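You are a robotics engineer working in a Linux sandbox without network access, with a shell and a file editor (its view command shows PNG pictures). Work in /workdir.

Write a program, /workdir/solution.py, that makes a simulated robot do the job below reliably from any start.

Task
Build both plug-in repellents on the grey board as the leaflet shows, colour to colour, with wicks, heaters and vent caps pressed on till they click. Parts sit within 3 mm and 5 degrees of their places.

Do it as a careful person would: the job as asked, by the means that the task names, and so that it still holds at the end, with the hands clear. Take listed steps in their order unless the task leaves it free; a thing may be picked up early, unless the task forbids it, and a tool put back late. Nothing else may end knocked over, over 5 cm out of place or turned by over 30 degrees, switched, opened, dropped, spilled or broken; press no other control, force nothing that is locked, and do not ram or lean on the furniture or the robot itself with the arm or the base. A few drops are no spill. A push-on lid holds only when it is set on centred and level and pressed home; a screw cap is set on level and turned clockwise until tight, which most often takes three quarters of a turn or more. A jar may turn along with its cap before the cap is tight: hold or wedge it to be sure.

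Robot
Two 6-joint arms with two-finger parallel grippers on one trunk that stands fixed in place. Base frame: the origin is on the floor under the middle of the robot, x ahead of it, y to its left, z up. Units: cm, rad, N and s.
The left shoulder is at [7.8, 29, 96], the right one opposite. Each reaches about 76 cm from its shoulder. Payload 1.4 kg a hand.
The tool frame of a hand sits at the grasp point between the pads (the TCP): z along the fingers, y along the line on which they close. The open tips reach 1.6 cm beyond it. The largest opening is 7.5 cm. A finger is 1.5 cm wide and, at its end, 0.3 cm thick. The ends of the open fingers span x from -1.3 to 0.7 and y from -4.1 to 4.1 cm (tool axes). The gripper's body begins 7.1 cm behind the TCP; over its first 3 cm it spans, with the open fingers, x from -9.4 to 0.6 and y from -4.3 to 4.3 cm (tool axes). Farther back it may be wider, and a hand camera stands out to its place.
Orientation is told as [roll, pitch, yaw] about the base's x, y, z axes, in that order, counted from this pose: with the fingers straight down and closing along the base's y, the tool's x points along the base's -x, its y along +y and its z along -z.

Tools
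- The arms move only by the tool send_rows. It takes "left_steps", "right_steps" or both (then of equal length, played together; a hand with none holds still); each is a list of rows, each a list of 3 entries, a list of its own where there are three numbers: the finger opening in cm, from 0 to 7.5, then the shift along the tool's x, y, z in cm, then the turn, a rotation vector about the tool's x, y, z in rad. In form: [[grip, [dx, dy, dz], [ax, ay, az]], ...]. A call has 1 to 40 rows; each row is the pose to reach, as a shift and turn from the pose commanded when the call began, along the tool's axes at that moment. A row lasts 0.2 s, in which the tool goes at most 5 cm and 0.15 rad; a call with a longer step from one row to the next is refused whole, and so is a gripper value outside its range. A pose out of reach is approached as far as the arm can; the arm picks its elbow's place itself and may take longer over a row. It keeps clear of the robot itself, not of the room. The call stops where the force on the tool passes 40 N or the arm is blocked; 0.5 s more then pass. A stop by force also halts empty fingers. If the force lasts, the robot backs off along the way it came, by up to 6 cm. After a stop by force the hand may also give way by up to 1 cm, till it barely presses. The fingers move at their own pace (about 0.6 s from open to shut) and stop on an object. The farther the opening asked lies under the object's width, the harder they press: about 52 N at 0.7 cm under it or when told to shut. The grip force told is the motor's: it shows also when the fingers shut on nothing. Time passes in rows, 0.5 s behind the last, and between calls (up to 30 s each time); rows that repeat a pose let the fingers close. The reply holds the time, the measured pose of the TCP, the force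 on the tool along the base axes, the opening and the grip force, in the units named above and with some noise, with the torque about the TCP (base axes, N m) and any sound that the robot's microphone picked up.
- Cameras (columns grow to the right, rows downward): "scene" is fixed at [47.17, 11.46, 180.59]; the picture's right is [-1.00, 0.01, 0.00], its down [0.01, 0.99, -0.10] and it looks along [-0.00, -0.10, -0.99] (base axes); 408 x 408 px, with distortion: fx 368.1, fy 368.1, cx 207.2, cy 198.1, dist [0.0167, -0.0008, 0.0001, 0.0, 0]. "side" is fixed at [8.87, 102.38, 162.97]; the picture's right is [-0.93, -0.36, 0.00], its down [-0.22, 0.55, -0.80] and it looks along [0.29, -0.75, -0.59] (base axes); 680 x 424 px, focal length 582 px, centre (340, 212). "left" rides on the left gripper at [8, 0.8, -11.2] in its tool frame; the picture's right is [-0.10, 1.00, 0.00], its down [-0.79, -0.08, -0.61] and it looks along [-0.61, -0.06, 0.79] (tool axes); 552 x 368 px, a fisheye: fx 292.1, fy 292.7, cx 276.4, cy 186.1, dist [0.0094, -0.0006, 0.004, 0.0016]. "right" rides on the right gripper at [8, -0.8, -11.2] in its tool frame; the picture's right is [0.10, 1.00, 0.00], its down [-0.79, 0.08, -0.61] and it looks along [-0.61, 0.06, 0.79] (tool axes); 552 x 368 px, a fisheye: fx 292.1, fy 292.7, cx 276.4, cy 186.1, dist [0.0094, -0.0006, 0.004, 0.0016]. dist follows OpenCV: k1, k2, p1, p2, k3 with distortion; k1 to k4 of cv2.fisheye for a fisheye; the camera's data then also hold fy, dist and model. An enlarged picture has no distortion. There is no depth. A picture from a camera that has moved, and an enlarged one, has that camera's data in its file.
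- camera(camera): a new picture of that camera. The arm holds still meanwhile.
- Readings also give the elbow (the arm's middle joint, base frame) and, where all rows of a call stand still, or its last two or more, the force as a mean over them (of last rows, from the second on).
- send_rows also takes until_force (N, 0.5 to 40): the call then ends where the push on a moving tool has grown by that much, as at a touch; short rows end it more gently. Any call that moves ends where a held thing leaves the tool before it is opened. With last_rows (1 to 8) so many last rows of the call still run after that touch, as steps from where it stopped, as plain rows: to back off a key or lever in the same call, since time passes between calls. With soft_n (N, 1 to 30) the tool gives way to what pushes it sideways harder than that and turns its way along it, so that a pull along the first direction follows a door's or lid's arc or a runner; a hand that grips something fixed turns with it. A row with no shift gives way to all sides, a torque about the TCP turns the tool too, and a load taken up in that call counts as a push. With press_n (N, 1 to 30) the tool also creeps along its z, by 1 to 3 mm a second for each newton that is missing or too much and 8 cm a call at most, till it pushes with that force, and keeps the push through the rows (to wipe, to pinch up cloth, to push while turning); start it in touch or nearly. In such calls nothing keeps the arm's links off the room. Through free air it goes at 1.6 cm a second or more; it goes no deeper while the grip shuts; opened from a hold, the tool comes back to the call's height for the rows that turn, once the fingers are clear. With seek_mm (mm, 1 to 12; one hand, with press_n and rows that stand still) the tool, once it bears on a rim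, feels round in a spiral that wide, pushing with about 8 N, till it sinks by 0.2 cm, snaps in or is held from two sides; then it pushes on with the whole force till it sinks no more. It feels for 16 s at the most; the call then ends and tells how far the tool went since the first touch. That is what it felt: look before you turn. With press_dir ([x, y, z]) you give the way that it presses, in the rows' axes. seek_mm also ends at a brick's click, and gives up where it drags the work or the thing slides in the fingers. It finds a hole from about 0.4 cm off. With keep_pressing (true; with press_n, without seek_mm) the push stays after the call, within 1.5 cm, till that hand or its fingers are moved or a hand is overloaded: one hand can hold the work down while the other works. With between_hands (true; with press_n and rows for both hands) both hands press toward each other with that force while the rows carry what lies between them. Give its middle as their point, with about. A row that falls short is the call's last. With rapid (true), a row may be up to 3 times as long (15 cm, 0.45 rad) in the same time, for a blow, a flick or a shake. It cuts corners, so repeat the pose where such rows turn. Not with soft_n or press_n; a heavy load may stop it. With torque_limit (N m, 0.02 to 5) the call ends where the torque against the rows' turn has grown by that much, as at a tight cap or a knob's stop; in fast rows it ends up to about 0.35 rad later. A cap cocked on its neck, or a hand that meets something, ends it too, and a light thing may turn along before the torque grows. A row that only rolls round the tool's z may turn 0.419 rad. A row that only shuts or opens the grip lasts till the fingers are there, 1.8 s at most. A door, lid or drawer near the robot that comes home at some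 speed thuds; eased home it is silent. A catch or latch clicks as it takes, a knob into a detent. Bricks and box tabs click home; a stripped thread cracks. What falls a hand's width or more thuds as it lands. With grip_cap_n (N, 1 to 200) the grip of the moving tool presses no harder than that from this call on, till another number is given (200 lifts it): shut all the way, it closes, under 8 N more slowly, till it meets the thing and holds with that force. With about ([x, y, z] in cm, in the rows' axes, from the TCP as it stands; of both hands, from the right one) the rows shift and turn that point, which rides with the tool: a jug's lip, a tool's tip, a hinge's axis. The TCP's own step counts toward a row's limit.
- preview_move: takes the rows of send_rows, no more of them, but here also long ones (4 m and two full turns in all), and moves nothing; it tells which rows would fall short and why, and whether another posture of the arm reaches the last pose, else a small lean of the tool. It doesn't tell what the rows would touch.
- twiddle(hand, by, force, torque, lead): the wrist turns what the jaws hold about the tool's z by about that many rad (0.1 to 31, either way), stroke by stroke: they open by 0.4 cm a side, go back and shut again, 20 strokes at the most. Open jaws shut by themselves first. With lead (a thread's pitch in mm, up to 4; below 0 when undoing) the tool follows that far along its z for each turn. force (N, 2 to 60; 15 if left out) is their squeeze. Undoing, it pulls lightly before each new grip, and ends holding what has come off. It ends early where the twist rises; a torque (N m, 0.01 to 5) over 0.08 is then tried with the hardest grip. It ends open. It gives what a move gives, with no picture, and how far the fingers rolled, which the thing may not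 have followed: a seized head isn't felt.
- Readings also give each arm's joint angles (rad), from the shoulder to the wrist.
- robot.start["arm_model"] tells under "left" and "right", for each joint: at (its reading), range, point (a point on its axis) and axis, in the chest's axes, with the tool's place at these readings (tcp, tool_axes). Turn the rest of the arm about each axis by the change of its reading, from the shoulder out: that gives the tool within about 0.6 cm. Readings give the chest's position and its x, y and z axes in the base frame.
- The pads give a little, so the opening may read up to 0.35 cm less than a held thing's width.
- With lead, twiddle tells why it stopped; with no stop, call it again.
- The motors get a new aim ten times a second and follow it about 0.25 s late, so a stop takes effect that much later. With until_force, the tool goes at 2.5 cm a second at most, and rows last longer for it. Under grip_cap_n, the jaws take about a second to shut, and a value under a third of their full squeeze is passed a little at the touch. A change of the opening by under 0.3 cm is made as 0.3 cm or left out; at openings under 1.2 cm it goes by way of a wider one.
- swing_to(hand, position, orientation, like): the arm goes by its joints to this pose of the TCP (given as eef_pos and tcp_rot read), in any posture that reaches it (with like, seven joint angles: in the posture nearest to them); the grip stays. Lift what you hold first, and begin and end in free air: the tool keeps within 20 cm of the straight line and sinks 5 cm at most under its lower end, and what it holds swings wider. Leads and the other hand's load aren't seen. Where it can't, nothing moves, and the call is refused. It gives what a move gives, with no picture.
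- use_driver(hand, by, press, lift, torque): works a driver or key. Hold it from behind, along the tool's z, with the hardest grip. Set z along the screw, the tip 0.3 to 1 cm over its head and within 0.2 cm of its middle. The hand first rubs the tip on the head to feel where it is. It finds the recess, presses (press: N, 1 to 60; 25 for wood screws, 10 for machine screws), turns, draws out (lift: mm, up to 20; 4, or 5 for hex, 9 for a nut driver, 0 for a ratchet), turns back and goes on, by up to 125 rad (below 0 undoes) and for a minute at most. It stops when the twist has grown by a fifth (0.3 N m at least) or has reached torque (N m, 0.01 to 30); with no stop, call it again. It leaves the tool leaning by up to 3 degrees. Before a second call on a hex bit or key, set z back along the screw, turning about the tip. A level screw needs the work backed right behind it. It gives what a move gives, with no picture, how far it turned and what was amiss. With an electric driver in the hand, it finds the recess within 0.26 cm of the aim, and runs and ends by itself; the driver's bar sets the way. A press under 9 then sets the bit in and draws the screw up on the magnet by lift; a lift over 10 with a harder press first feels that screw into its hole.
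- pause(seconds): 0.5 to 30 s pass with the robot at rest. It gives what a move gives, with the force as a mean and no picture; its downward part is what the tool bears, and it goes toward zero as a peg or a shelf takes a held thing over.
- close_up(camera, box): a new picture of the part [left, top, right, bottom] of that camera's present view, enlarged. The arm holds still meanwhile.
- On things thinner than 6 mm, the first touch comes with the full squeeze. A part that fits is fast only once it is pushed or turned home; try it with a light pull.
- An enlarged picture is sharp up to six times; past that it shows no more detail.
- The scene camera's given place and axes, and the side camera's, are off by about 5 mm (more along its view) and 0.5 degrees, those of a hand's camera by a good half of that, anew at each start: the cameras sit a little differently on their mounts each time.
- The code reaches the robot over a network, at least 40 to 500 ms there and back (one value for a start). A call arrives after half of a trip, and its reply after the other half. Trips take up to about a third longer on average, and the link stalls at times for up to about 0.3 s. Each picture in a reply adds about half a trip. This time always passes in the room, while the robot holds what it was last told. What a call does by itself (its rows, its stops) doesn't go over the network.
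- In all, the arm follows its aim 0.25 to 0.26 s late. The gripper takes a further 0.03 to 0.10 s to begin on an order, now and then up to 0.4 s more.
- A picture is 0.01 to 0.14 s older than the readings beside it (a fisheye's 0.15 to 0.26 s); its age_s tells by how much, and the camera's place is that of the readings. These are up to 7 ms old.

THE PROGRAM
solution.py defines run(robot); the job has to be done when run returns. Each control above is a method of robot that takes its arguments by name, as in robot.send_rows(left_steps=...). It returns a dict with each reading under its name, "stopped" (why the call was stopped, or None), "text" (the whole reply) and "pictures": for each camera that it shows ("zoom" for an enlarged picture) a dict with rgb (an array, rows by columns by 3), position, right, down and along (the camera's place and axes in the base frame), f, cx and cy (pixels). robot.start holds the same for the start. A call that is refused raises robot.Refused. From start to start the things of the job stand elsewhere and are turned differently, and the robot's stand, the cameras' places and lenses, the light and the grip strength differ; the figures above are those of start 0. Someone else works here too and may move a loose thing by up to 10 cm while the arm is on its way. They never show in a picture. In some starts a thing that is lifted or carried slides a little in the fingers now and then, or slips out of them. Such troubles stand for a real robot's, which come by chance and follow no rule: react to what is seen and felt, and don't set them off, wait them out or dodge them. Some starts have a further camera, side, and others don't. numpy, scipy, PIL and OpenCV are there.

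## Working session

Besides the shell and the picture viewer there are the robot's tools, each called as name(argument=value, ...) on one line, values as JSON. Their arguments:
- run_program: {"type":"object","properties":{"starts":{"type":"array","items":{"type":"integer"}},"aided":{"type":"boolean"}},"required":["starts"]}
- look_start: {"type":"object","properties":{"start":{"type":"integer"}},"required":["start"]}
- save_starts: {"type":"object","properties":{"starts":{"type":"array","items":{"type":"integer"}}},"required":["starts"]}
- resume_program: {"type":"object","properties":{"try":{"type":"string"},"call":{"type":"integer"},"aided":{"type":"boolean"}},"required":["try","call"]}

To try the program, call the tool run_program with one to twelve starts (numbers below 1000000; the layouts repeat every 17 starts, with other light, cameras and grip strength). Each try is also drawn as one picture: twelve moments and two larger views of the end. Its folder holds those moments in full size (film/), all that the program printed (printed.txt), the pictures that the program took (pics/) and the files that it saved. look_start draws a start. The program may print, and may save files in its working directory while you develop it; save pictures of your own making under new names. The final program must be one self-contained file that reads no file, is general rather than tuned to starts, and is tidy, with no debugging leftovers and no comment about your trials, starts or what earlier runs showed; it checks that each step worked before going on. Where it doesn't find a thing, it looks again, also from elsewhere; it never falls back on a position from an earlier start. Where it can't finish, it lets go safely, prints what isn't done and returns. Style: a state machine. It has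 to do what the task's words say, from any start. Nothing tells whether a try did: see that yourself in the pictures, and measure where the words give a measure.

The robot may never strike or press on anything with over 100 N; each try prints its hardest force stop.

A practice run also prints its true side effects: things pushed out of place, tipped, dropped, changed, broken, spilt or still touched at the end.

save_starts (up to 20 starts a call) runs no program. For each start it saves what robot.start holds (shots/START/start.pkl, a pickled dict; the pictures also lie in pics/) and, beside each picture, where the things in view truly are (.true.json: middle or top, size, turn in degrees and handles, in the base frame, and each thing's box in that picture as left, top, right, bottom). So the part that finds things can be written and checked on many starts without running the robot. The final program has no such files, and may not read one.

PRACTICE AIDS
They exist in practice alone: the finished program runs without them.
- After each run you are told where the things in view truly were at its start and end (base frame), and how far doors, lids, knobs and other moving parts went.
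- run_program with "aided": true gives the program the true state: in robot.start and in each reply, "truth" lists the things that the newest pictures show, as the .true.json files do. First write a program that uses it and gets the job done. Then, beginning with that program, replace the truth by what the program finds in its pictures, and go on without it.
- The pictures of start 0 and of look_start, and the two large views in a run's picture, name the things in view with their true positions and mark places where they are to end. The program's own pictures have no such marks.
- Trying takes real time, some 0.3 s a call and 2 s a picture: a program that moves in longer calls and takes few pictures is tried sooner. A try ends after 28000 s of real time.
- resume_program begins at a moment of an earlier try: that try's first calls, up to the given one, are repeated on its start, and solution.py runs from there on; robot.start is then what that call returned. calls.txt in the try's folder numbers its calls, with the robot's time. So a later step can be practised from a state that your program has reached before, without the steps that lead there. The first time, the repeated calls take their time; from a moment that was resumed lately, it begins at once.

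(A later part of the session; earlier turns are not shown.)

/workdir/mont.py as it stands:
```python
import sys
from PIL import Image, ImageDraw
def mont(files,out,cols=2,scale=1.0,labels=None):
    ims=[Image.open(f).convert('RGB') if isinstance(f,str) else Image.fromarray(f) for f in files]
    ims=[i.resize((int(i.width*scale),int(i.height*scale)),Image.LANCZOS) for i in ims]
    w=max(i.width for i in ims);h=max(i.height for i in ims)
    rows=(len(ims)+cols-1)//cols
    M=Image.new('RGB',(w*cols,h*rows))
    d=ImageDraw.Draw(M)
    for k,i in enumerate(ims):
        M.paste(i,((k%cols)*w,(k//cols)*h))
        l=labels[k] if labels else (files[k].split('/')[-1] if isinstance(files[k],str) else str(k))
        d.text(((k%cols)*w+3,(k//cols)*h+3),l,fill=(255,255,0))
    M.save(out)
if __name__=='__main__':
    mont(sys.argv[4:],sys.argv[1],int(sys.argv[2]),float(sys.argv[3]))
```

View /workdir/v/a.png

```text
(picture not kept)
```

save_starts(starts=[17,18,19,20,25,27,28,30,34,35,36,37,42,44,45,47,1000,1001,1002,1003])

```text
shots/17: start.pkl, pics/000_scene.true.json, pics/000_right.true.json, pics/000_left.true.json, pics/000_side.true.json
shots/18: start.pkl, pics/000_scene.true.json, pics/000_right.true.json, pics/000_left.true.json, pics/000_side.true.json
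shots/19: start.pkl, pics/000_scene.true.json, pics/000_right.true.json, pics/000_left.true.json, pics/000_side.true.json
shots/20: start.pkl, pics/000_scene.true.json, pics/000_right.true.json, pics/000_left.true.json, pics/000_side.true.json
shots/25: start.pkl, pics/000_scene.true.json, pics/000_right.true.json, pics/000_left.true.json, pics/000_side.true.json
shots/27: start.pkl, pics/000_scene.true.json, pics/000_right.true.json, pics/000_left.true.json, pics/000_side.true.json
shots/28: start.pkl, pics/000_scene.true.json, pics/000_right.true.json, pics/000_left.true.json, pics/000_side.true.json
shots/30: start.pkl, pics/000_scene.true.json, pics/000_right.true.json, pics/000_left.true.json, pics/000_side.true.json
shots/34: start.pkl, pics/000_scene.true.json, pics/000_right.true.json, pics/000_left.true.json, pics/000_side.true.json
shots/35: start.pkl, pics/000_scene.true.json, pics/000_right.true.json, pics/000_left.true.json, pics/000_side.true.json
shots/36: start.pkl, pics/000_scene.true.json, pics/000_right.true.json, pics/000_left.true.json, pics/000_side.true.json
shots/37: start.pkl, pics/000_scene.true.json, pics/000_right.true.json, pics/000_left.true.json, pics/000_side.true.json
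shots/42: start.pkl, pics/000_scene.true.json, pics/000_right.true.json, pics/000_left.true.json, pics/000_side.true.json
shots/44: start.pkl, pics/000_scene.true.json, pics/000_right.true.json, pics/000_left.true.json, pics/000_side.true.json
shots/45: start.pkl, pics/000_scene.true.json, pics/000_right.true.json, pics/000_left.true.json, pics/000_side.true.json
shots/47: start.pkl, pics/000_scene.true.json, pics/000_right.true.json, pics/000_left.true.json, pics/000_side.true.json
shots/1000: start.pkl, pics/000_scene.true.json, pics/000_right.true.json, pics/000_left.true.json, pics/000_side.true.json
shots/1001: start.pkl, pics/000_scene.true.json, pics/000_right.true.json, pics/000_left.true.json, pics/000_side.true.json
shots/1002: start.pkl, pics/000_scene.true.json, pics/000_right.true.json, pics/000_left.true.json, pics/000_side.true.json
shots/1003: start.pkl, pics/000_scene.true.json, pics/000_right.true.json, pics/000_left.true.json, pics/000_side.true.json
```

```bash
cd /workdir; cat > tr.py <<'EOF'
import json,glob,pickle
def truth(s):
    out={}
    for f in glob.glob(f'/workdir/shots/{s}/pics/*.true.json'):
        for th in json.load(open(f))['things']:
            if 'size' in th: out[(th['name'],tuple(th['centre']))]=th
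    return list(out.values())
def start(s): return pickle.load(open(f'/workdir/shots/{s}/start.pkl','rb'))
EOF
python3 -c "
from tr import *
for s in [0,17,34,8,25,42,13,30,47,1000,14]:
    d=start(s)
    print('--',s,d['left_eef_pos'],d['right_eef_pos'],d['chest position'],list(d['pictures']),d['pictures']['scene']['position'],d['pictures']['left']['f'])
    print('  ','; '.join(f\"{t['name'][-8:]} {t['centre'][0]},{t['centre'][1]} y{t['yaw']:.0f}\" for t in sorted(truth(s),key=lambda t:t['name'])))
for s in range(17):
    print(s,[ (t['name'],t['centre'],t['size'],t['yaw'],t['tilt']) for t in truth(s) if 'leaf' in t['name']])
import numpy as np
for s in [0,1,2,17,1000]:
    d=start(s)
    for h in ['left','right']:
        p=d['pictures'][h]
        from scipy.spatial.transform import Rotation as Ro
        R=Ro.from_euler('xyz',d[h+'_tcp_rot']).as_matrix()@np.diag([-1,1,-1])
        print(s,h,(R.T@(p['position']-d[h+'_eef_pos'])).round(2),(R.T@p['right']).round(3),(R.T@p['along']).round(3),p['f'],p['cx'],p['cy'],p['dist'])
"
```

```text
-- 0 [30.21, 14.17, 97.82] [26.67, -6.21, 97.79] [0.01, 0.01, 96.0] ['scene', 'right', 'left', 'side'] [ 47.17  11.46 180.59] 292.1
   e heater 51.2,-16.5 y-98; vent cap 39.3,5.6 y43; e heater 55.6,24.0 y-84; vent cap 37.3,32.3 y-55; ts block 48.0,-16.0 y-98; ts block 52.4,23.7 y-84; l bottle 43.9,37.7 y-81; l bottle 65.3,-25.0 y-135; nt board 53.1,6.1 y105; ick plug 37.1,22.2 y-18; ick plug 37.1,14.0 y23
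-- 17 [29.37, 15.84, 97.78] [31.89, -9.81, 97.83] [-0.0, -0.0, 96.01] ['scene', 'right', 'left', 'side'] [ 56.27   5.66 179.48] 292.1
   e heater 51.2,-16.5 y-98; vent cap 39.3,5.6 y43; e heater 55.6,24.0 y-84; vent cap 37.3,32.3 y-55; ts block 48.0,-16.0 y-98; ts block 52.4,23.7 y-84; l bottle 43.9,37.7 y-81; l bottle 65.3,-25.0 y-135; nt board 53.1,6.1 y105; ick plug 37.1,22.2 y-18; ick plug 37.1,14.0 y23
-- 34 [33.26, 21.53, 97.77] [26.67, -6.1, 97.8] [-0.0, -0.01, 96.0] ['scene', 'right', 'left', 'side'] [ 53.78 -22.91 174.93] 292.1
   e heater 51.2,-16.5 y-98; vent cap 39.3,5.6 y43; e heater 55.6,24.0 y-84; vent cap 37.3,32.3 y-55; ts block 52.4,23.7 y-84; ts block 48.0,-16.0 y-98; l bottle 43.9,37.7 y-81; l bottle 65.3,-25.0 y-135; nt board 53.1,6.1 y105; ick plug 37.1,22.2 y-18; ick plug 37.1,14.0 y23
-- 8 [24.65, 47.89, 99.84] [25.64, -9.7, 101.72] [0.01, 0.01, 96.01] ['scene', 'right', 'left', 'side'] [ 24.74  47.08 219.04] 292.1
   e heater 43.6,-7.9 y-133; vent cap 29.4,5.0 y145; e heater 74.5,22.8 y-137; vent cap 75.5,43.5 y86; ts block 41.3,-5.7 y-133; l bottle 61.7,20.9 y22; l bottle 47.0,-27.1 y153; nt board 47.7,7.9 y132; ick plug 58.6,31.3 y7; ick plug 64.6,12.7 y-161
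-- 25 [24.64, 47.85, 97.66] [31.41, -11.73, 100.1] [-0.02, 0.01, 95.99] ['scene', 'right', 'left', 'side'] [ 30.55  51.67 182.32] 292.1
   e heater 43.6,-7.9 y-133; vent cap 29.4,5.0 y145; leaflet 70.1,-6.9 y-136; e heater 74.5,22.7 y-137; vent cap 75.6,43.5 y86; ts block 41.3,-5.7 y-133; l bottle 61.7,20.9 y22; l bottle 46.9,-27.1 y153; nt board 47.7,7.8 y132; ick plug 58.6,31.3 y7; ick plug 64.6,12.6 y-161
-- 42 [24.59, 47.8, 97.66] [31.29, -12.13, 97.79] [0.01, 0.01, 96.0] ['scene', 'right', 'left', 'side'] [ 22.93  50.64 180.67] 292.1
   e heater 43.6,-7.9 y-133; vent cap 29.4,5.0 y145; leaflet 70.1,-6.9 y-135; e heater 74.5,22.8 y-137; vent cap 75.5,43.5 y86; ts block 41.3,-5.7 y-133; l bottle 61.7,20.9 y22; l bottle 47.0,-27.1 y153; nt board 47.7,7.9 y132; ick plug 58.6,31.3 y7; ick plug 64.6,12.7 y-161
-- 13 [27.11, 45.18, 97.5] [33.51, -20.85, 97.7] [-0.0, 0.02, 96.01] ['scene', 'right', 'left', 'side'] [ 34.81  45.84 180.35] 292.1
   e heater 44.0,-7.2 y-135; vent cap 29.8,-3.7 y153; leaflet 69.8,-6.2 y-133; e heater 69.8,20.2 y-144; vent cap 80.5,33.4 y148; ts block 41.7,-4.9 y-135; l bottle 47.0,20.3 y-162; l bottle 44.4,-26.5 y-156; nt board 53.9,5.1 y-137; ick plug 42.3,8.4 y21; ick plug 32.5,-14.0 y19
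-- 30 [26.94, 45.01, 97.46] [30.33, -14.0, 101.62] [-0.02, 0.01, 96.0] ['scene', 'right', 'left', 'side'] [ 28.44  31.71 182.67] 292.1
   e heater 44.0,-7.2 y-135; vent cap 29.8,-3.7 y153; leaflet 69.8,-6.2 y-133; e heater 69.8,20.2 y-144; vent cap 80.5,33.4 y148; ts block 41.7,-4.9 y-135; l bottle 47.0,20.3 y-162; l bottle 44.4,-26.5 y-156; nt board 53.9,5.1 y-137; ick plug 42.3,8.4 y21; ick plug 32.5,-14.0 y19
-- 47 [27.0, 45.05, 97.5] [30.96, -12.56, 97.75] [0.01, -0.02, 96.0] ['scene', 'right', 'left', 'side'] [ 42.38  47.41 180.75] 292.1
   e heater 44.0,-7.2 y-135; vent cap 29.8,-3.7 y153; leaflet 69.8,-6.2 y-133; e heater 69.8,20.2 y-144; vent cap 80.5,33.4 y148; ts block 41.7,-4.9 y-135; l bottle 47.0,20.3 y-162; l bottle 44.4,-26.5 y-156; nt board 53.9,5.1 y-137; ick plug 42.3,8.4 y21; ick plug 32.5,-14.0 y19
-- 1000 [25.69, 46.43, 97.65] [30.91, -12.57, 97.74] [-0.0, -0.01, 96.0] ['scene', 'right', 'left', 'side'] [ 21.43   3.87 182.98] 292.1
   e heater 56.2,-14.3 y-87; vent cap 39.4,-9.6 y-30; e heater 50.7,24.0 y-94; vent cap 65.5,40.4 y-58; ts block 53.0,-14.4 y-87; ts block 47.5,24.2 y-94; l bottle 51.6,33.6 y-178; l bottle 52.3,-28.1 y-141; nt board 54.6,7.8 y-90; ick plug 61.9,31.8 y152; ick plug 41.0,3.6 y73
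-- 14 [25.8, 46.5, 97.64] [31.93, -9.8, 97.73] [0.0, 0.0, 96.0] ['scene', 'right', 'left', 'side'] [ 64.88  16.39 182.13] 292.1
   e heater 56.2,-14.3 y-87; vent cap 39.4,-9.6 y-30; e heater 50.7,24.0 y-94; vent cap 65.5,40.4 y-58; ts block 53.0,-14.4 y-87; ts block 47.5,24.2 y-94; l bottle 51.6,33.6 y-178; l bottle 52.3,-28.1 y-141; nt board 54.6,7.8 y-90; ick plug 61.9,31.8 y152; ick plug 41.0,3.6 y73
0 []
1 []
2 []
3 []
4 []
5 []
6 []
7 []
8 []
9 [('leaflet', [69.0, -2.1, 87.3], [42.0, 19.3, 26.5], -92.0, 0)]
10 [('leaflet', [68.2, -8.7, 87.3], [42.0, 19.3, 26.5], -136.0, 0)]
11 []
12 []
13 [('leaflet', [69.8, -6.2, 87.3], [42.0, 19.3, 26.5], -133.0, 0)]
14 []
15 [('leaflet', [63.9, 5.0, 87.3], [42.0, 19.3, 26.5], -90.0, 0)]
16 []
0 left [  8.01   0.76 -11.13] [-0.098  0.995  0.   ] [-0.608 -0.06   0.792] 292.1 276.4 186.1 [ 0.0094 -0.0006  0.004   0.0016]
0 right [  8.    -0.74 -11.13] [0.097 0.995 0.001] [-0.608  0.059  0.792] 292.1 276.4 186.1 [ 0.0094 -0.0006  0.004   0.0016]
1 left [  8.     0.74 -11.13] [-0.098  0.995  0.   ] [-0.609 -0.06   0.791] 292.1 276.4 186.1 [ 0.0094 -0.0006  0.004   0.0016]
1 right [  8.03  -0.77 -11.14] [0.098 0.995 0.001] [-0.609  0.059  0.791] 292.1 276.4 186.1 [ 0.0094 -0.0006  0.004   0.0016]
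2 left [  8.02   0.75 -11.13] [-0.097  0.995  0.002] [-0.61  -0.061  0.79 ] 292.1 276.4 186.1 [ 0.0094 -0.0006  0.004   0.0016]
2 right [  8.06  -0.76 -11.17] [0.099 0.995 0.001] [-0.609  0.06   0.791] 292.1 276.4 186.1 [ 0.0094 -0.0006  0.004   0.0016]
17 left [  8.03   0.79 -11.15] [-0.097  0.995 -0.001] [-0.609 -0.059  0.791] 292.1 276.4 186.1 [ 0.0094 -0.0006  0.004   0.0016]
17 right [  7.98  -0.78 -11.14] [ 0.097  0.995 -0.001] [-0.61  0.06  0.79] 292.1 276.4 186.1 [ 0.0094 -0.0006  0.004   0.0016]
1000 left [  7.97   0.82 -11.13] [-0.098  0.995 -0.002] [-0.608 -0.058  0.792] 292.1 276.4 186.1 [ 0.0094 -0.0006  0.004   0.0016]
1000 right [  7.98  -0.81 -11.12] [ 0.097  0.995 -0.001] [-0.608  0.06   0.792] 292.1 276.4 186.1 [ 0.0094 -0.0006  0.004   0.0016]
```

```bash
cd /workdir
mkdir -p src; cat > src/a_base.py <<'EOF'
import math
import cv2
import numpy as np
from scipy.spatial.transform import Rotation

X, Y, Z = np.eye(3)
HANDS = ("left", "right")


# ---------------------------------------------------------------- rigid poses

def turn(vector):
    return cv2.Rodrigues(np.asarray(vector, float))[0]


def turn_of(matrix):
    return Rotation.from_matrix(matrix[:3, :3]).as_rotvec()


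def pose(position=(0, 0, 0), axes=None):
    out = np.eye(4)
    out[:3, 3] = position
    if axes is not None:
        out[:3, :3] = axes
    return out


def spin(vector):
    return pose(axes=turn(vector))


def inv(frame):
    return pose(-frame[:3, :3].T @ frame[:3, 3], frame[:3, :3].T)


def apply(frame, points):
    return np.asarray(points, float) @ frame[:3, :3].T + frame[:3, 3]


def unit(vector):
    vector = np.asarray(vector, float)
    return vector / np.maximum(np.linalg.norm(vector, axis=-1, keepdims=True), 1e-12)


def shifted(frame, shift):
    return pose(frame[:3, 3] + shift, frame[:3, :3])


def hand_axes(heading, tilt):
    """Tool axes with the fingers leaning from straight down towards the heading, away from the camera."""
    return turn(Z * heading) @ turn(-Y * tilt) @ np.diag([-1.0, 1.0, -1.0])


# ---------------------------------------------------------------- arm kinematics

BASE = {"left": np.array([6.0, 30.0, 96.0]), "right": np.array([6.0, -30.0, 96.0])}
SIGN = {"left": -1.0, "right": 1.0}
SHOULDER, UPPER, FORE, FORE_BEND, WRIST = 2.0, 26.4, 25.224, 0.2402, 7.38
WRIST_IN_TOOL = np.array([-4.39, 0.0, -16.65])
LOW = np.array([-2.58, -1.535, 0.24, -1.535, -1.535, -2.059])
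HIGH = np.array([2.58, 2.059, 3.054, 1.535, 1.535, 2.059])


def forward(hand, q):
    """Tool pose for the joint angles: heading, shoulder, elbow, wrist pitch, wrist yaw, roll."""
    axes = turn(Z * q[0])
    bend = q[1] + q[2] - FORE_BEND
    pitch = q[1] + q[2] + q[3]
    reach = SHOULDER + UPPER * math.sin(q[1]) + FORE * math.sin(bend) + WRIST * math.sin(pitch)
    rise = UPPER * math.cos(q[1]) + FORE * math.cos(bend) + WRIST * math.cos(pitch)
    wrist = BASE[hand] + axes @ [reach, 0.0, rise]
    axes = axes @ turn(Y * pitch) @ turn(X * q[4]) @ turn(Z * q[5])
    return pose(wrist - axes @ WRIST_IN_TOOL, axes)


def inverse(hand, tools):
    """Joint angles for one or many tool poses, and how far (rad) they stay from the arm's limits."""
    axes = tools[..., :3, :3]
    wrist = tools[..., :3, 3] + axes @ WRIST_IN_TOOL - BASE[hand]
    heading = np.arctan2(wrist[..., 1], wrist[..., 0])
    cos, sin = np.cos(heading), np.sin(heading)
    ahead = cos[..., None] * axes[..., 0, :] + sin[..., None] * axes[..., 1, :]
    aside = -sin[..., None] * axes[..., 0, :] + cos[..., None] * axes[..., 1, :]
    pitch = np.mod(np.arctan2(ahead[..., 2], axes[..., 2, 2]) + 0.8, 2 * np.pi) - 0.8
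    yaw = -np.arcsin(np.clip(aside[..., 2], -1, 1))
    roll = np.arctan2(aside[..., 0], aside[..., 1])
    reach = np.hypot(wrist[..., 0], wrist[..., 1]) - SHOULDER - WRIST * np.sin(pitch)
    rise = wrist[..., 2] - WRIST * np.cos(pitch)
    span = np.hypot(reach, rise)
    bend = np.arccos(np.clip((span ** 2 - UPPER ** 2 - FORE ** 2) / (2 * UPPER * FORE), -1, 1))
    shoulder = np.arctan2(reach, rise) - np.arctan2(FORE * np.sin(bend), UPPER + FORE * np.cos(bend))
    elbow = bend + FORE_BEND
    q = np.stack([heading, shoulder, elbow, pitch - shoulder - elbow, yaw, roll], -1)
    room = np.minimum(q - LOW, HIGH - q)
    room[..., 2] = np.minimum((UPPER + FORE - span) / 10.0, HIGH[2] - elbow)
    room[..., 4] -= 0.15
    return q, room.min(-1)


def tool_pose(reply, hand):
    axes = Rotation.from_euler("xyz", reply[hand + "_tcp_rot"]).as_matrix() @ np.diag([-1.0, 1.0, -1.0])
    return pose(reply[hand + "_eef_pos"], axes)
EOF
cat > t1.py <<'EOF'
exec(open('src/a_base.py').read())
from tr import *
np.set_printoptions(precision=3,suppress=True,linewidth=150)
for s in [0,2,4,7,1000]:
    d=start(s)
    for h in HANDS:
        m=d['arm_model'][h]
        T=pose(np.array(m['tcp'])+[0,0,96],np.array(m['tool_axes']).T)
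        q,r=inverse(h,T); print(s,h,q,r,np.array(m['at']), np.abs(forward(h,q)-T).max(), (tool_pose(d,h)[:3,3]-T[:3,3]))
EOF
python3 t1.py
```

```text
0 left [-0.503  0.205  1.607  1.326  0.005 -0.498] 0.20943528492563424 [0.503 0.206 0.    1.606 1.326 1.565 0.498] 0.0006758211241759682 [-0.01 -0.01  0.03]
0 right [0.761 0.279 1.514 1.346 0.001 0.756] 0.189236040652079 [0.76  0.279 0.    1.513 1.346 1.571 0.756] 6.551418602995795e-05 [ 0.01 -0.01 -0.01]
2 left [-0.721  0.216  1.392  1.529  0.006 -0.718] 0.006157389465314855 [0.721 0.217 0.    1.392 1.529 1.565 0.718] 0.000795458399124982 [ 0.01  0.   -0.01]
2 right [-0.612  0.075  1.76   1.302  0.008 -0.604] 0.23330469817710942 [-0.612  0.076  0.     1.76   1.302  1.579 -0.604] 0.0008382327701497161 [ 0.    0.   -0.01]
4 left [ 0.616  0.079  1.754  1.304 -0.009  0.611] 0.23081367526490215 [-0.616  0.079  0.     1.754  1.304  1.58  -0.611] 0.0006179482430468397 [-0.01  0.01  0.  ]
4 right [0.732 0.223 1.498 1.419 0.004 0.726] 0.11631534404716981 [0.731 0.223 0.    1.498 1.419 1.575 0.726] 0.0001931971604278715 [-0.01  0.    0.  ]
7 left [-0.564  0.313  1.473  1.349 -0.005 -0.559] 0.1857348056850714 [0.564 0.313 0.    1.472 1.349 1.576 0.559] 0.0005237483662341447 [-0.01 -0.01  0.  ]
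7 right [-0.707  0.059  1.779  1.3    0.009 -0.702] 0.23514473750261522 [-0.707  0.059  0.     1.779  1.3    1.58  -0.702] 0.0005481641138658233 [ 0.    0.   -0.01]
1000 left [ 0.595  0.075  1.763  1.305 -0.008  0.59 ] 0.23044193710255323 [-0.595  0.075  0.     1.762  1.305  1.578 -0.59 ] 0.0003598527936503615 [-0.01 -0.01  0.  ]
1000 right [ 0.534  0.259  1.543  1.335 -0.007  0.529] 0.20027035723521402 [0.534 0.259 0.    1.542 1.335 1.564 0.529] 0.0008923806232559173 [ 0.   -0.01  0.01]
```

```bash
cd /workdir; cat > x1.py <<'EOF'
import pickle, time
CAM={'left':np.array([8,0.78,-11.14]),'right':np.array([8,-0.78,-11.14])}
def eul(R): return Rotation.from_matrix(R@np.diag([-1.,1,-1])).as_euler('xyz').tolist()
def run(robot):
    log=[]; t0=time.time()
    th={}
    for t in robot.start['truth']: th.setdefault(t['name'],[]).append(t)
    def go(h,T):
        q,m=inverse(h,T)
        if m<0.02: print('skip',h,T[:3,3],m); return None
        try: r=robot.swing_to(hand=h,position=T[:3,3].tolist(),orientation=eul(T[:3,:3]))
        except robot.Refused as e: print('ref',e); return None
        return r
    def zoom(cam,p,rad,r,tag,C):
        c=C[:3,:3].T@(np.array(p)-C[:3,3]); a=math.atan2(np.hypot(c[0],c[1]),c[2]); u=c[:2]/np.hypot(c[0],c[1])*a*292.4+[276.4,186.1]
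        w=rad/np.linalg.norm(c)*292
        box=[max(0,u[0]-w),max(0,u[1]-w),min(552,u[0]+w),min(368,u[1]+w)]
        z=robot.close_up(camera=cam,box=[int(b) for b in box])
        log.append(dict(tag=tag,hand=cam,pic=z['pictures']['zoom'],read={k:v for k,v in r.items() if k!='pictures'}))
    def camof(h,T):
        s=1 if h=='left' else -1
        A=np.array([[-0.098*s,0.995,0],[-0.788,-0.078*s,-0.611],[-0.608,-0.06*s,0.792]]).T
        return T@pose(CAM[h],A)
    def look(h,p,head,tilt,dist,rad,tag,side=0):
        R=hand_axes(head,tilt)@turn(X*side); d=np.array([-math.sin(0.36),0,math.cos(0.36)])
        T=pose(np.array(p)-R@(CAM[h]+d*dist),R)
        r=go(h,T)
        if r: zoom(h,p,rad,r,tag,camof(h,tool_pose(r,h)))
    go('right',pose([25,-45,100],hand_axes(-0.6,0.1)))
    b=np.array(th['repellent board'][0]['centre'])
    for head,tilt,dist in [(-0.3,0.2,30),(-1.3,0.2,30),(0.9,0.1,30),(-0.3,0.6,28),(-0.3,0.0,38),(-1.0,0.6,28),(0.6,0.6,28),(1.4,-0.2,33),(-1.9,-0.2,33),(-0.3,0.2,30)]:
        look('left',b,head,tilt,dist,14,'board')
    if SHAPES:
      for name,p,rad,dist in [('heater',[55,33.4,80],6.5,21),('bottle',[37,19.3,76.7],4.5,20),('wick',[37.8,29.8,75.1],5,21),('cap',[38.6,7.9,75],4,21)]:
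        for head,tilt in [(0,0.15),(-1.2,0.55),(0.9,0.55)]:
            look('left',p,head,tilt,dist+(2 if name=='heater' else 0),rad,name)
    go('left',pose([25,45,100],hand_axes(0.6,0.1)))
    for head,tilt,dist in [(0.7,0.3,30),(0.7,0.7,30),(-0.1,0.5,30),(1.5,0.5,30),(0.7,0.3,40),(2.0,0.0,35),(0.7,0.3,30)]:
        look('right',b,head,tilt,dist,14,'board')
    pickle.dump(log,open('log.pkl','wb')); print('real',time.time()-t0)
EOF
(cat src/a_base.py x1.py; echo "SHAPES=True") > solution.py
```

```text
(no output)
```

run_program(starts=[1,18,35], aided=true)

```text
start 1: the program ran to its end; ended at 43 s after 40 calls; force stops 0; side effects: none; picture: runs/006_start1/film.png
truly, at the start (base frame, cm): repellent board middle [53.5, 15.6, 77.2], turned -92.0 degrees; refill bottle middle [43.3, 54.4, 76.7], turned 77.0 degrees; refill bottle middle [37.0, 19.3, 76.7], turned -115.0 degrees; wick plug middle [37.8, 29.8, 75.1], turned 42.0 degrees; orange heater middle [55.5, 33.4, 79.7], turned -90.0 degrees; orange vent cap middle [51.2, 43.1, 74.8], turned -133.0 degrees; wick plug middle [54.5, -25.8, 75.1], turned -142.0 degrees; blue heater middle [56.3, -2.5, 79.7], turned -85.0 degrees; blue vent cap middle [38.6, 7.9, 74.8], turned -50.0 degrees; parts block middle [52.3, 33.4, 76.3], turned -90.0 degrees; parts block middle [53.1, -2.8, 76.3], turned -85.0 degrees
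truly, at the end (base frame, cm): repellent board middle [53.5, 15.6, 77.2], turned -92.0 degrees; refill bottle middle [43.3, 54.4, 76.7], turned 77.0 degrees; refill bottle middle [37.0, 19.3, 76.7], turned -115.0 degrees; wick plug middle [39.7, 35.7, 75.2], turned -10.0 degrees; orange heater middle [55.5, 33.4, 79.7], turned -90.0 degrees; orange vent cap middle [51.2, 43.1, 74.8], turned -133.0 degrees; wick plug middle [54.5, -25.8, 75.1], turned -142.0 degrees; blue heater middle [56.3, -2.5, 79.7], turned -85.0 degrees; blue vent cap middle [38.6, 7.9, 74.8], turned -50.0 degrees; parts block middle [53.1, -2.8, 76.3], turned -85.0 degrees; parts block middle [52.3, 33.4, 76.3], turned -90.0 degrees; leaflet middle [74.4, 15.4, 87.3], turned -88.0 degrees
truly, parts that move: pink gift box left lid wing turns from 90 (shut) to 0 (open) degrees: 0 at the start, 0 to 0 on the way, 0 at the end; pink gift box left back ear turns from 90 (shut) to 0 (open) degrees: 0 at the start, 0 to 0 on the way, 0 at the end; pink gift box lid flap turns from 90 (shut) to 0 (open) degrees: 0 at the start, 0 to 0 on the way, 0 at the end; pink gift box lid turns from 90 (shut) to 0 (open) degrees: 0 at the start, 0 to 0 on the way, 0 at the end; pink gift box back wall turns from 90 (shut) to 0 (open) degrees: -0 at the start, -0 to -0 on the way, -0 at the end; pink gift box left side turns from 90 (shut) to 0 (open) degrees: 0 at the start, 0 to 0 on the way, 0 at the end
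skip left [51.47147395 11.7889301  93.79589586] -0.198161061307224
skip left [ 48.12364984  16.44663375 101.6240793 ] -0.36450254302013363
skip left [54.33151407 15.83189959 97.27120403] -0.26734470086515794
skip left [52.64231552 15.50217161 97.27120403] -0.29150827840178195
skip right [47.2927676  11.3915385  92.62148011] -0.5870308267439682
skip right [43.25588004 17.41175673 90.83225861] -0.5798978402584097
skip right [51.9881392   5.30734567 90.83225861] -0.2597837764284776
skip right [ 42.60339126   7.44173129 100.52140242] -0.3885374603580544
skip right [54.59249659 11.338513   98.81638883] -1.697681244541333
skip right [47.2927676  11.3915385  92.62148011] -0.5870308267439682
real 115.1215603351593

start 18: the program ran to its end; ended at 42 s after 40 calls; force stops 0; side effects: none; picture: runs/006_start18/film.png
truly, at the start (base frame, cm): repellent board middle [53.5, 15.6, 77.2], turned -92.0 degrees; refill bottle middle [43.3, 54.4, 76.7], turned 77.0 degrees; refill bottle middle [37.0, 19.3, 76.7], turned -115.0 degrees; wick plug middle [37.8, 29.8, 75.1], turned 42.0 degrees; orange heater middle [55.5, 33.4, 79.7], turned -90.0 degrees; orange vent cap middle [51.2, 43.1, 74.8], turned -133.0 degrees; wick plug middle [54.5, -25.8, 75.1], turned -142.0 degrees; blue heater middle [56.3, -2.5, 79.7], turned -85.0 degrees; blue vent cap middle [38.6, 7.9, 74.8], turned -50.0 degrees; parts block middle [53.1, -2.8, 76.3], turned -85.0 degrees; parts block middle [52.3, 33.4, 76.3], turned -90.0 degrees
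truly, at the end (base frame, cm): repellent board middle [53.5, 15.6, 77.2], turned -92.0 degrees; refill bottle middle [43.3, 54.4, 76.7], turned 77.0 degrees; refill bottle middle [37.0, 19.3, 76.7], turned -115.0 degrees; wick plug middle [37.8, 29.8, 75.1], turned 42.0 degrees; orange heater middle [55.5, 33.4, 79.7], turned -90.0 degrees; orange vent cap middle [51.2, 43.1, 74.8], turned -133.0 degrees; wick plug middle [54.5, -25.8, 75.1], turned -142.0 degrees; blue heater middle [56.3, -2.5, 79.7], turned -85.0 degrees; blue vent cap middle [38.6, 7.9, 74.8], turned -50.0 degrees; parts block middle [53.1, -2.8, 76.3], turned -85.0 degrees; parts block middle [52.3, 33.4, 76.3], turned -90.0 degrees; leaflet middle [74.4, 15.4, 87.3], turned -88.0 degrees
truly, parts that move: pink gift box left lid wing turns from 90 (shut) to 0 (open) degrees: 0 at the start, 0 to 0 on the way, 0 at the end; pink gift box left back ear turns from 90 (shut) to 0 (open) degrees: 0 at the start, 0 to 0 on the way, 0 at the end; pink gift box lid flap turns from 90 (shut) to 0 (open) degrees: 0 at the start, 0 to 0 on the way, 0 at the end; pink gift box lid turns from 90 (shut) to 0 (open) degrees: 0 at the start, 0 to 0 on the way, 0 at the end; pink gift box back wall turns from 90 (shut) to 0 (open) degrees: -0 at the start, -0 to -0 on the way, -0 at the end; pink gift box left side turns from 90 (shut) to 0 (open) degrees: 0 at the start, 0 to 0 on the way, 0 at the end
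skip left [51.47147395 11.7889301  93.79589586] -0.198161061307224
skip left [ 48.12364984  16.44663375 101.6240793 ] -0.36450254302013363
skip left [54.33151407 15.83189959 97.27120403] -0.26734470086515794
skip left [52.64231552 15.50217161 97.27120403] -0.29150827840178195
skip right [47.2927676  11.3915385  92.62148011] -0.5870308267439682
skip right [43.25588004 17.41175673 90.83225861] -0.5798978402584097
skip right [51.9881392   5.30734567 90.83225861] -0.2597837764284776
skip right [ 42.60339126   7.44173129 100.52140242] -0.3885374603580544
skip right [54.59249659 11.338513   98.81638883] -1.697681244541333
skip right [47.2927676  11.3915385  92.62148011] -0.5870308267439682
real 113.72832822799683

start 35: the program ran to its end; ended at 38 s after 40 calls; force stops 0; side effects: none; picture: runs/006_start35/film.png
truly, at the start (base frame, cm): repellent board middle [53.5, 15.6, 77.2], turned -92.0 degrees; refill bottle middle [43.3, 54.4, 76.7], turned 77.0 degrees; refill bottle middle [37.0, 19.3, 76.7], turned -115.0 degrees; wick plug middle [37.8, 29.8, 75.1], turned 42.0 degrees; orange heater middle [55.5, 33.4, 79.7], turned -90.0 degrees; orange vent cap middle [51.2, 43.1, 74.8], turned -133.0 degrees; wick plug middle [54.5, -25.8, 75.1], turned -142.0 degrees; blue heater middle [56.3, -2.5, 79.7], turned -85.0 degrees; blue vent cap middle [38.6, 7.9, 74.8], turned -50.0 degrees; parts block middle [52.3, 33.4, 76.3], turned -90.0 degrees; parts block middle [53.1, -2.8, 76.3], turned -85.0 degrees
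truly, at the end (base frame, cm): repellent board middle [53.5, 15.6, 77.2], turned -92.0 degrees; refill bottle middle [43.3, 54.4, 76.7], turned 77.0 degrees; refill bottle middle [37.0, 19.3, 76.7], turned -115.0 degrees; wick plug middle [37.8, 29.8, 75.1], turned 42.0 degrees; orange heater middle [55.5, 33.4, 79.7], turned -90.0 degrees; orange vent cap middle [51.2, 43.1, 74.8], turned -133.0 degrees; wick plug middle [54.5, -25.8, 75.1], turned -142.0 degrees; blue heater middle [56.3, -2.5, 79.7], turned -85.0 degrees; blue vent cap middle [38.6, 7.9, 74.8], turned -50.0 degrees; parts block middle [53.1, -2.8, 76.3], turned -85.0 degrees; parts block middle [52.3, 33.4, 76.3], turned -90.0 degrees; leaflet middle [74.4, 15.4, 87.3], turned -88.0 degrees
truly, parts that move: pink gift box left lid wing turns from 90 (shut) to 0 (open) degrees: 0 at the start, 0 to 0 on the way, 0 at the end; pink gift box left back ear turns from 90 (shut) to 0 (open) degrees: 0 at the start, 0 to 0 on the way, 0 at the end; pink gift box lid flap turns from 90 (shut) to 0 (open) degrees: 0 at the start, 0 to 0 on the way, 0 at the end; pink gift box lid turns from 90 (shut) to 0 (open) degrees: 0 at the start, 0 to 0 on the way, 0 at the end; pink gift box back wall turns from 90 (shut) to 0 (open) degrees: -0 at the start, -0 to -0 on the way, -0 at the end; pink gift box left side turns from 90 (shut) to 0 (open) degrees: 0 at the start, 0 to 0 on the way, 0 at the end
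skip left [51.47147395 11.7889301  93.79589586] -0.198161061307224
skip left [ 48.12364984  16.44663375 101.6240793 ] -0.36450254302013363
skip left [54.33151407 15.83189959 97.27120403] -0.26734470086515794
skip left [52.64231552 15.50217161 97.27120403] -0.29150827840178195
skip right [47.2927676  11.3915385  92.62148011] -0.5870308267439682
skip right [43.25588004 17.41175673 90.83225861] -0.5798978402584097
skip right [51.9881392   5.30734567 90.83225861] -0.2597837764284776
skip right [ 42.60339126   7.44173129 100.52140242] -0.3885374603580544
skip right [54.59249659 11.338513   98.81638883] -1.697681244541333
skip right [47.2927676  11.3915385  92.62148011] -0.5870308267439682
real 104.07441973686218
```

```bash
cd /workdir; ls runs; for d in runs/00[5-7]*; do ls $d; tail -3 $d/printed.txt; done
```

```text
002_start0
003_start10
004_start0
006_start1
006_start18
006_start35
calls.txt
film
film.png
log.pkl
pics
printed.txt
solution.py
skip right [54.59249659 11.338513   98.81638883] -1.697681244541333
skip right [47.2927676  11.3915385  92.62148011] -0.5870308267439682
real 115.1215603351593
calls.txt
film
film.png
log.pkl
pics
printed.txt
solution.py
skip right [54.59249659 11.338513   98.81638883] -1.697681244541333
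skip right [47.2927676  11.3915385  92.62148011] -0.5870308267439682
real 113.72832822799683
calls.txt
film
film.png
log.pkl
pics
printed.txt
solution.py
skip right [54.59249659 11.338513   98.81638883] -1.697681244541333
skip right [47.2927676  11.3915385  92.62148011] -0.5870308267439682
real 104.07441973686218
```

```bash
cd /workdir
python3 -c "
import pickle
from mont import mont
L=pickle.load(open('runs/006_start18/log.pkl','rb'))
print([(i,l['tag'],l['pic']['rgb'].shape,l['pic']['f']) for i,l in enumerate(L)])
idx=[0,2,4,6,7,8,9,10,11,12,13,15]
mont([L[i]['pic']['rgb'] for i in idx],'v/a.png',4,0.8,[str(i) for i in idx])"
```

```text
[(0, 'board', (552, 552, 3), 467.0), (1, 'board', (552, 552, 3), 469.1), (2, 'board', (552, 552, 3), 430.5), (3, 'board', (552, 552, 3), 432.5), (4, 'board', (552, 552, 3), 434.0), (5, 'board', (552, 552, 3), 468.9), (6, 'heater', (552, 552, 3), 835.9), (7, 'heater', (552, 552, 3), 843.9), (8, 'heater', (552, 552, 3), 839.9), (9, 'bottle', (552, 552, 3), 1077.2), (10, 'bottle', (552, 552, 3), 1077.2), (11, 'bottle', (552, 552, 3), 1083.8), (12, 'wick', (552, 552, 3), 1011.1), (13, 'wick', (552, 552, 3), 1012.7), (14, 'wick', (552, 552, 3), 1016.9), (15, 'cap', (552, 552, 3), 1280.4), (16, 'cap', (552, 552, 3), 1288.3), (17, 'cap', (552, 552, 3), 1283.0), (18, 'board', (552, 552, 3), 468.5)]
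```

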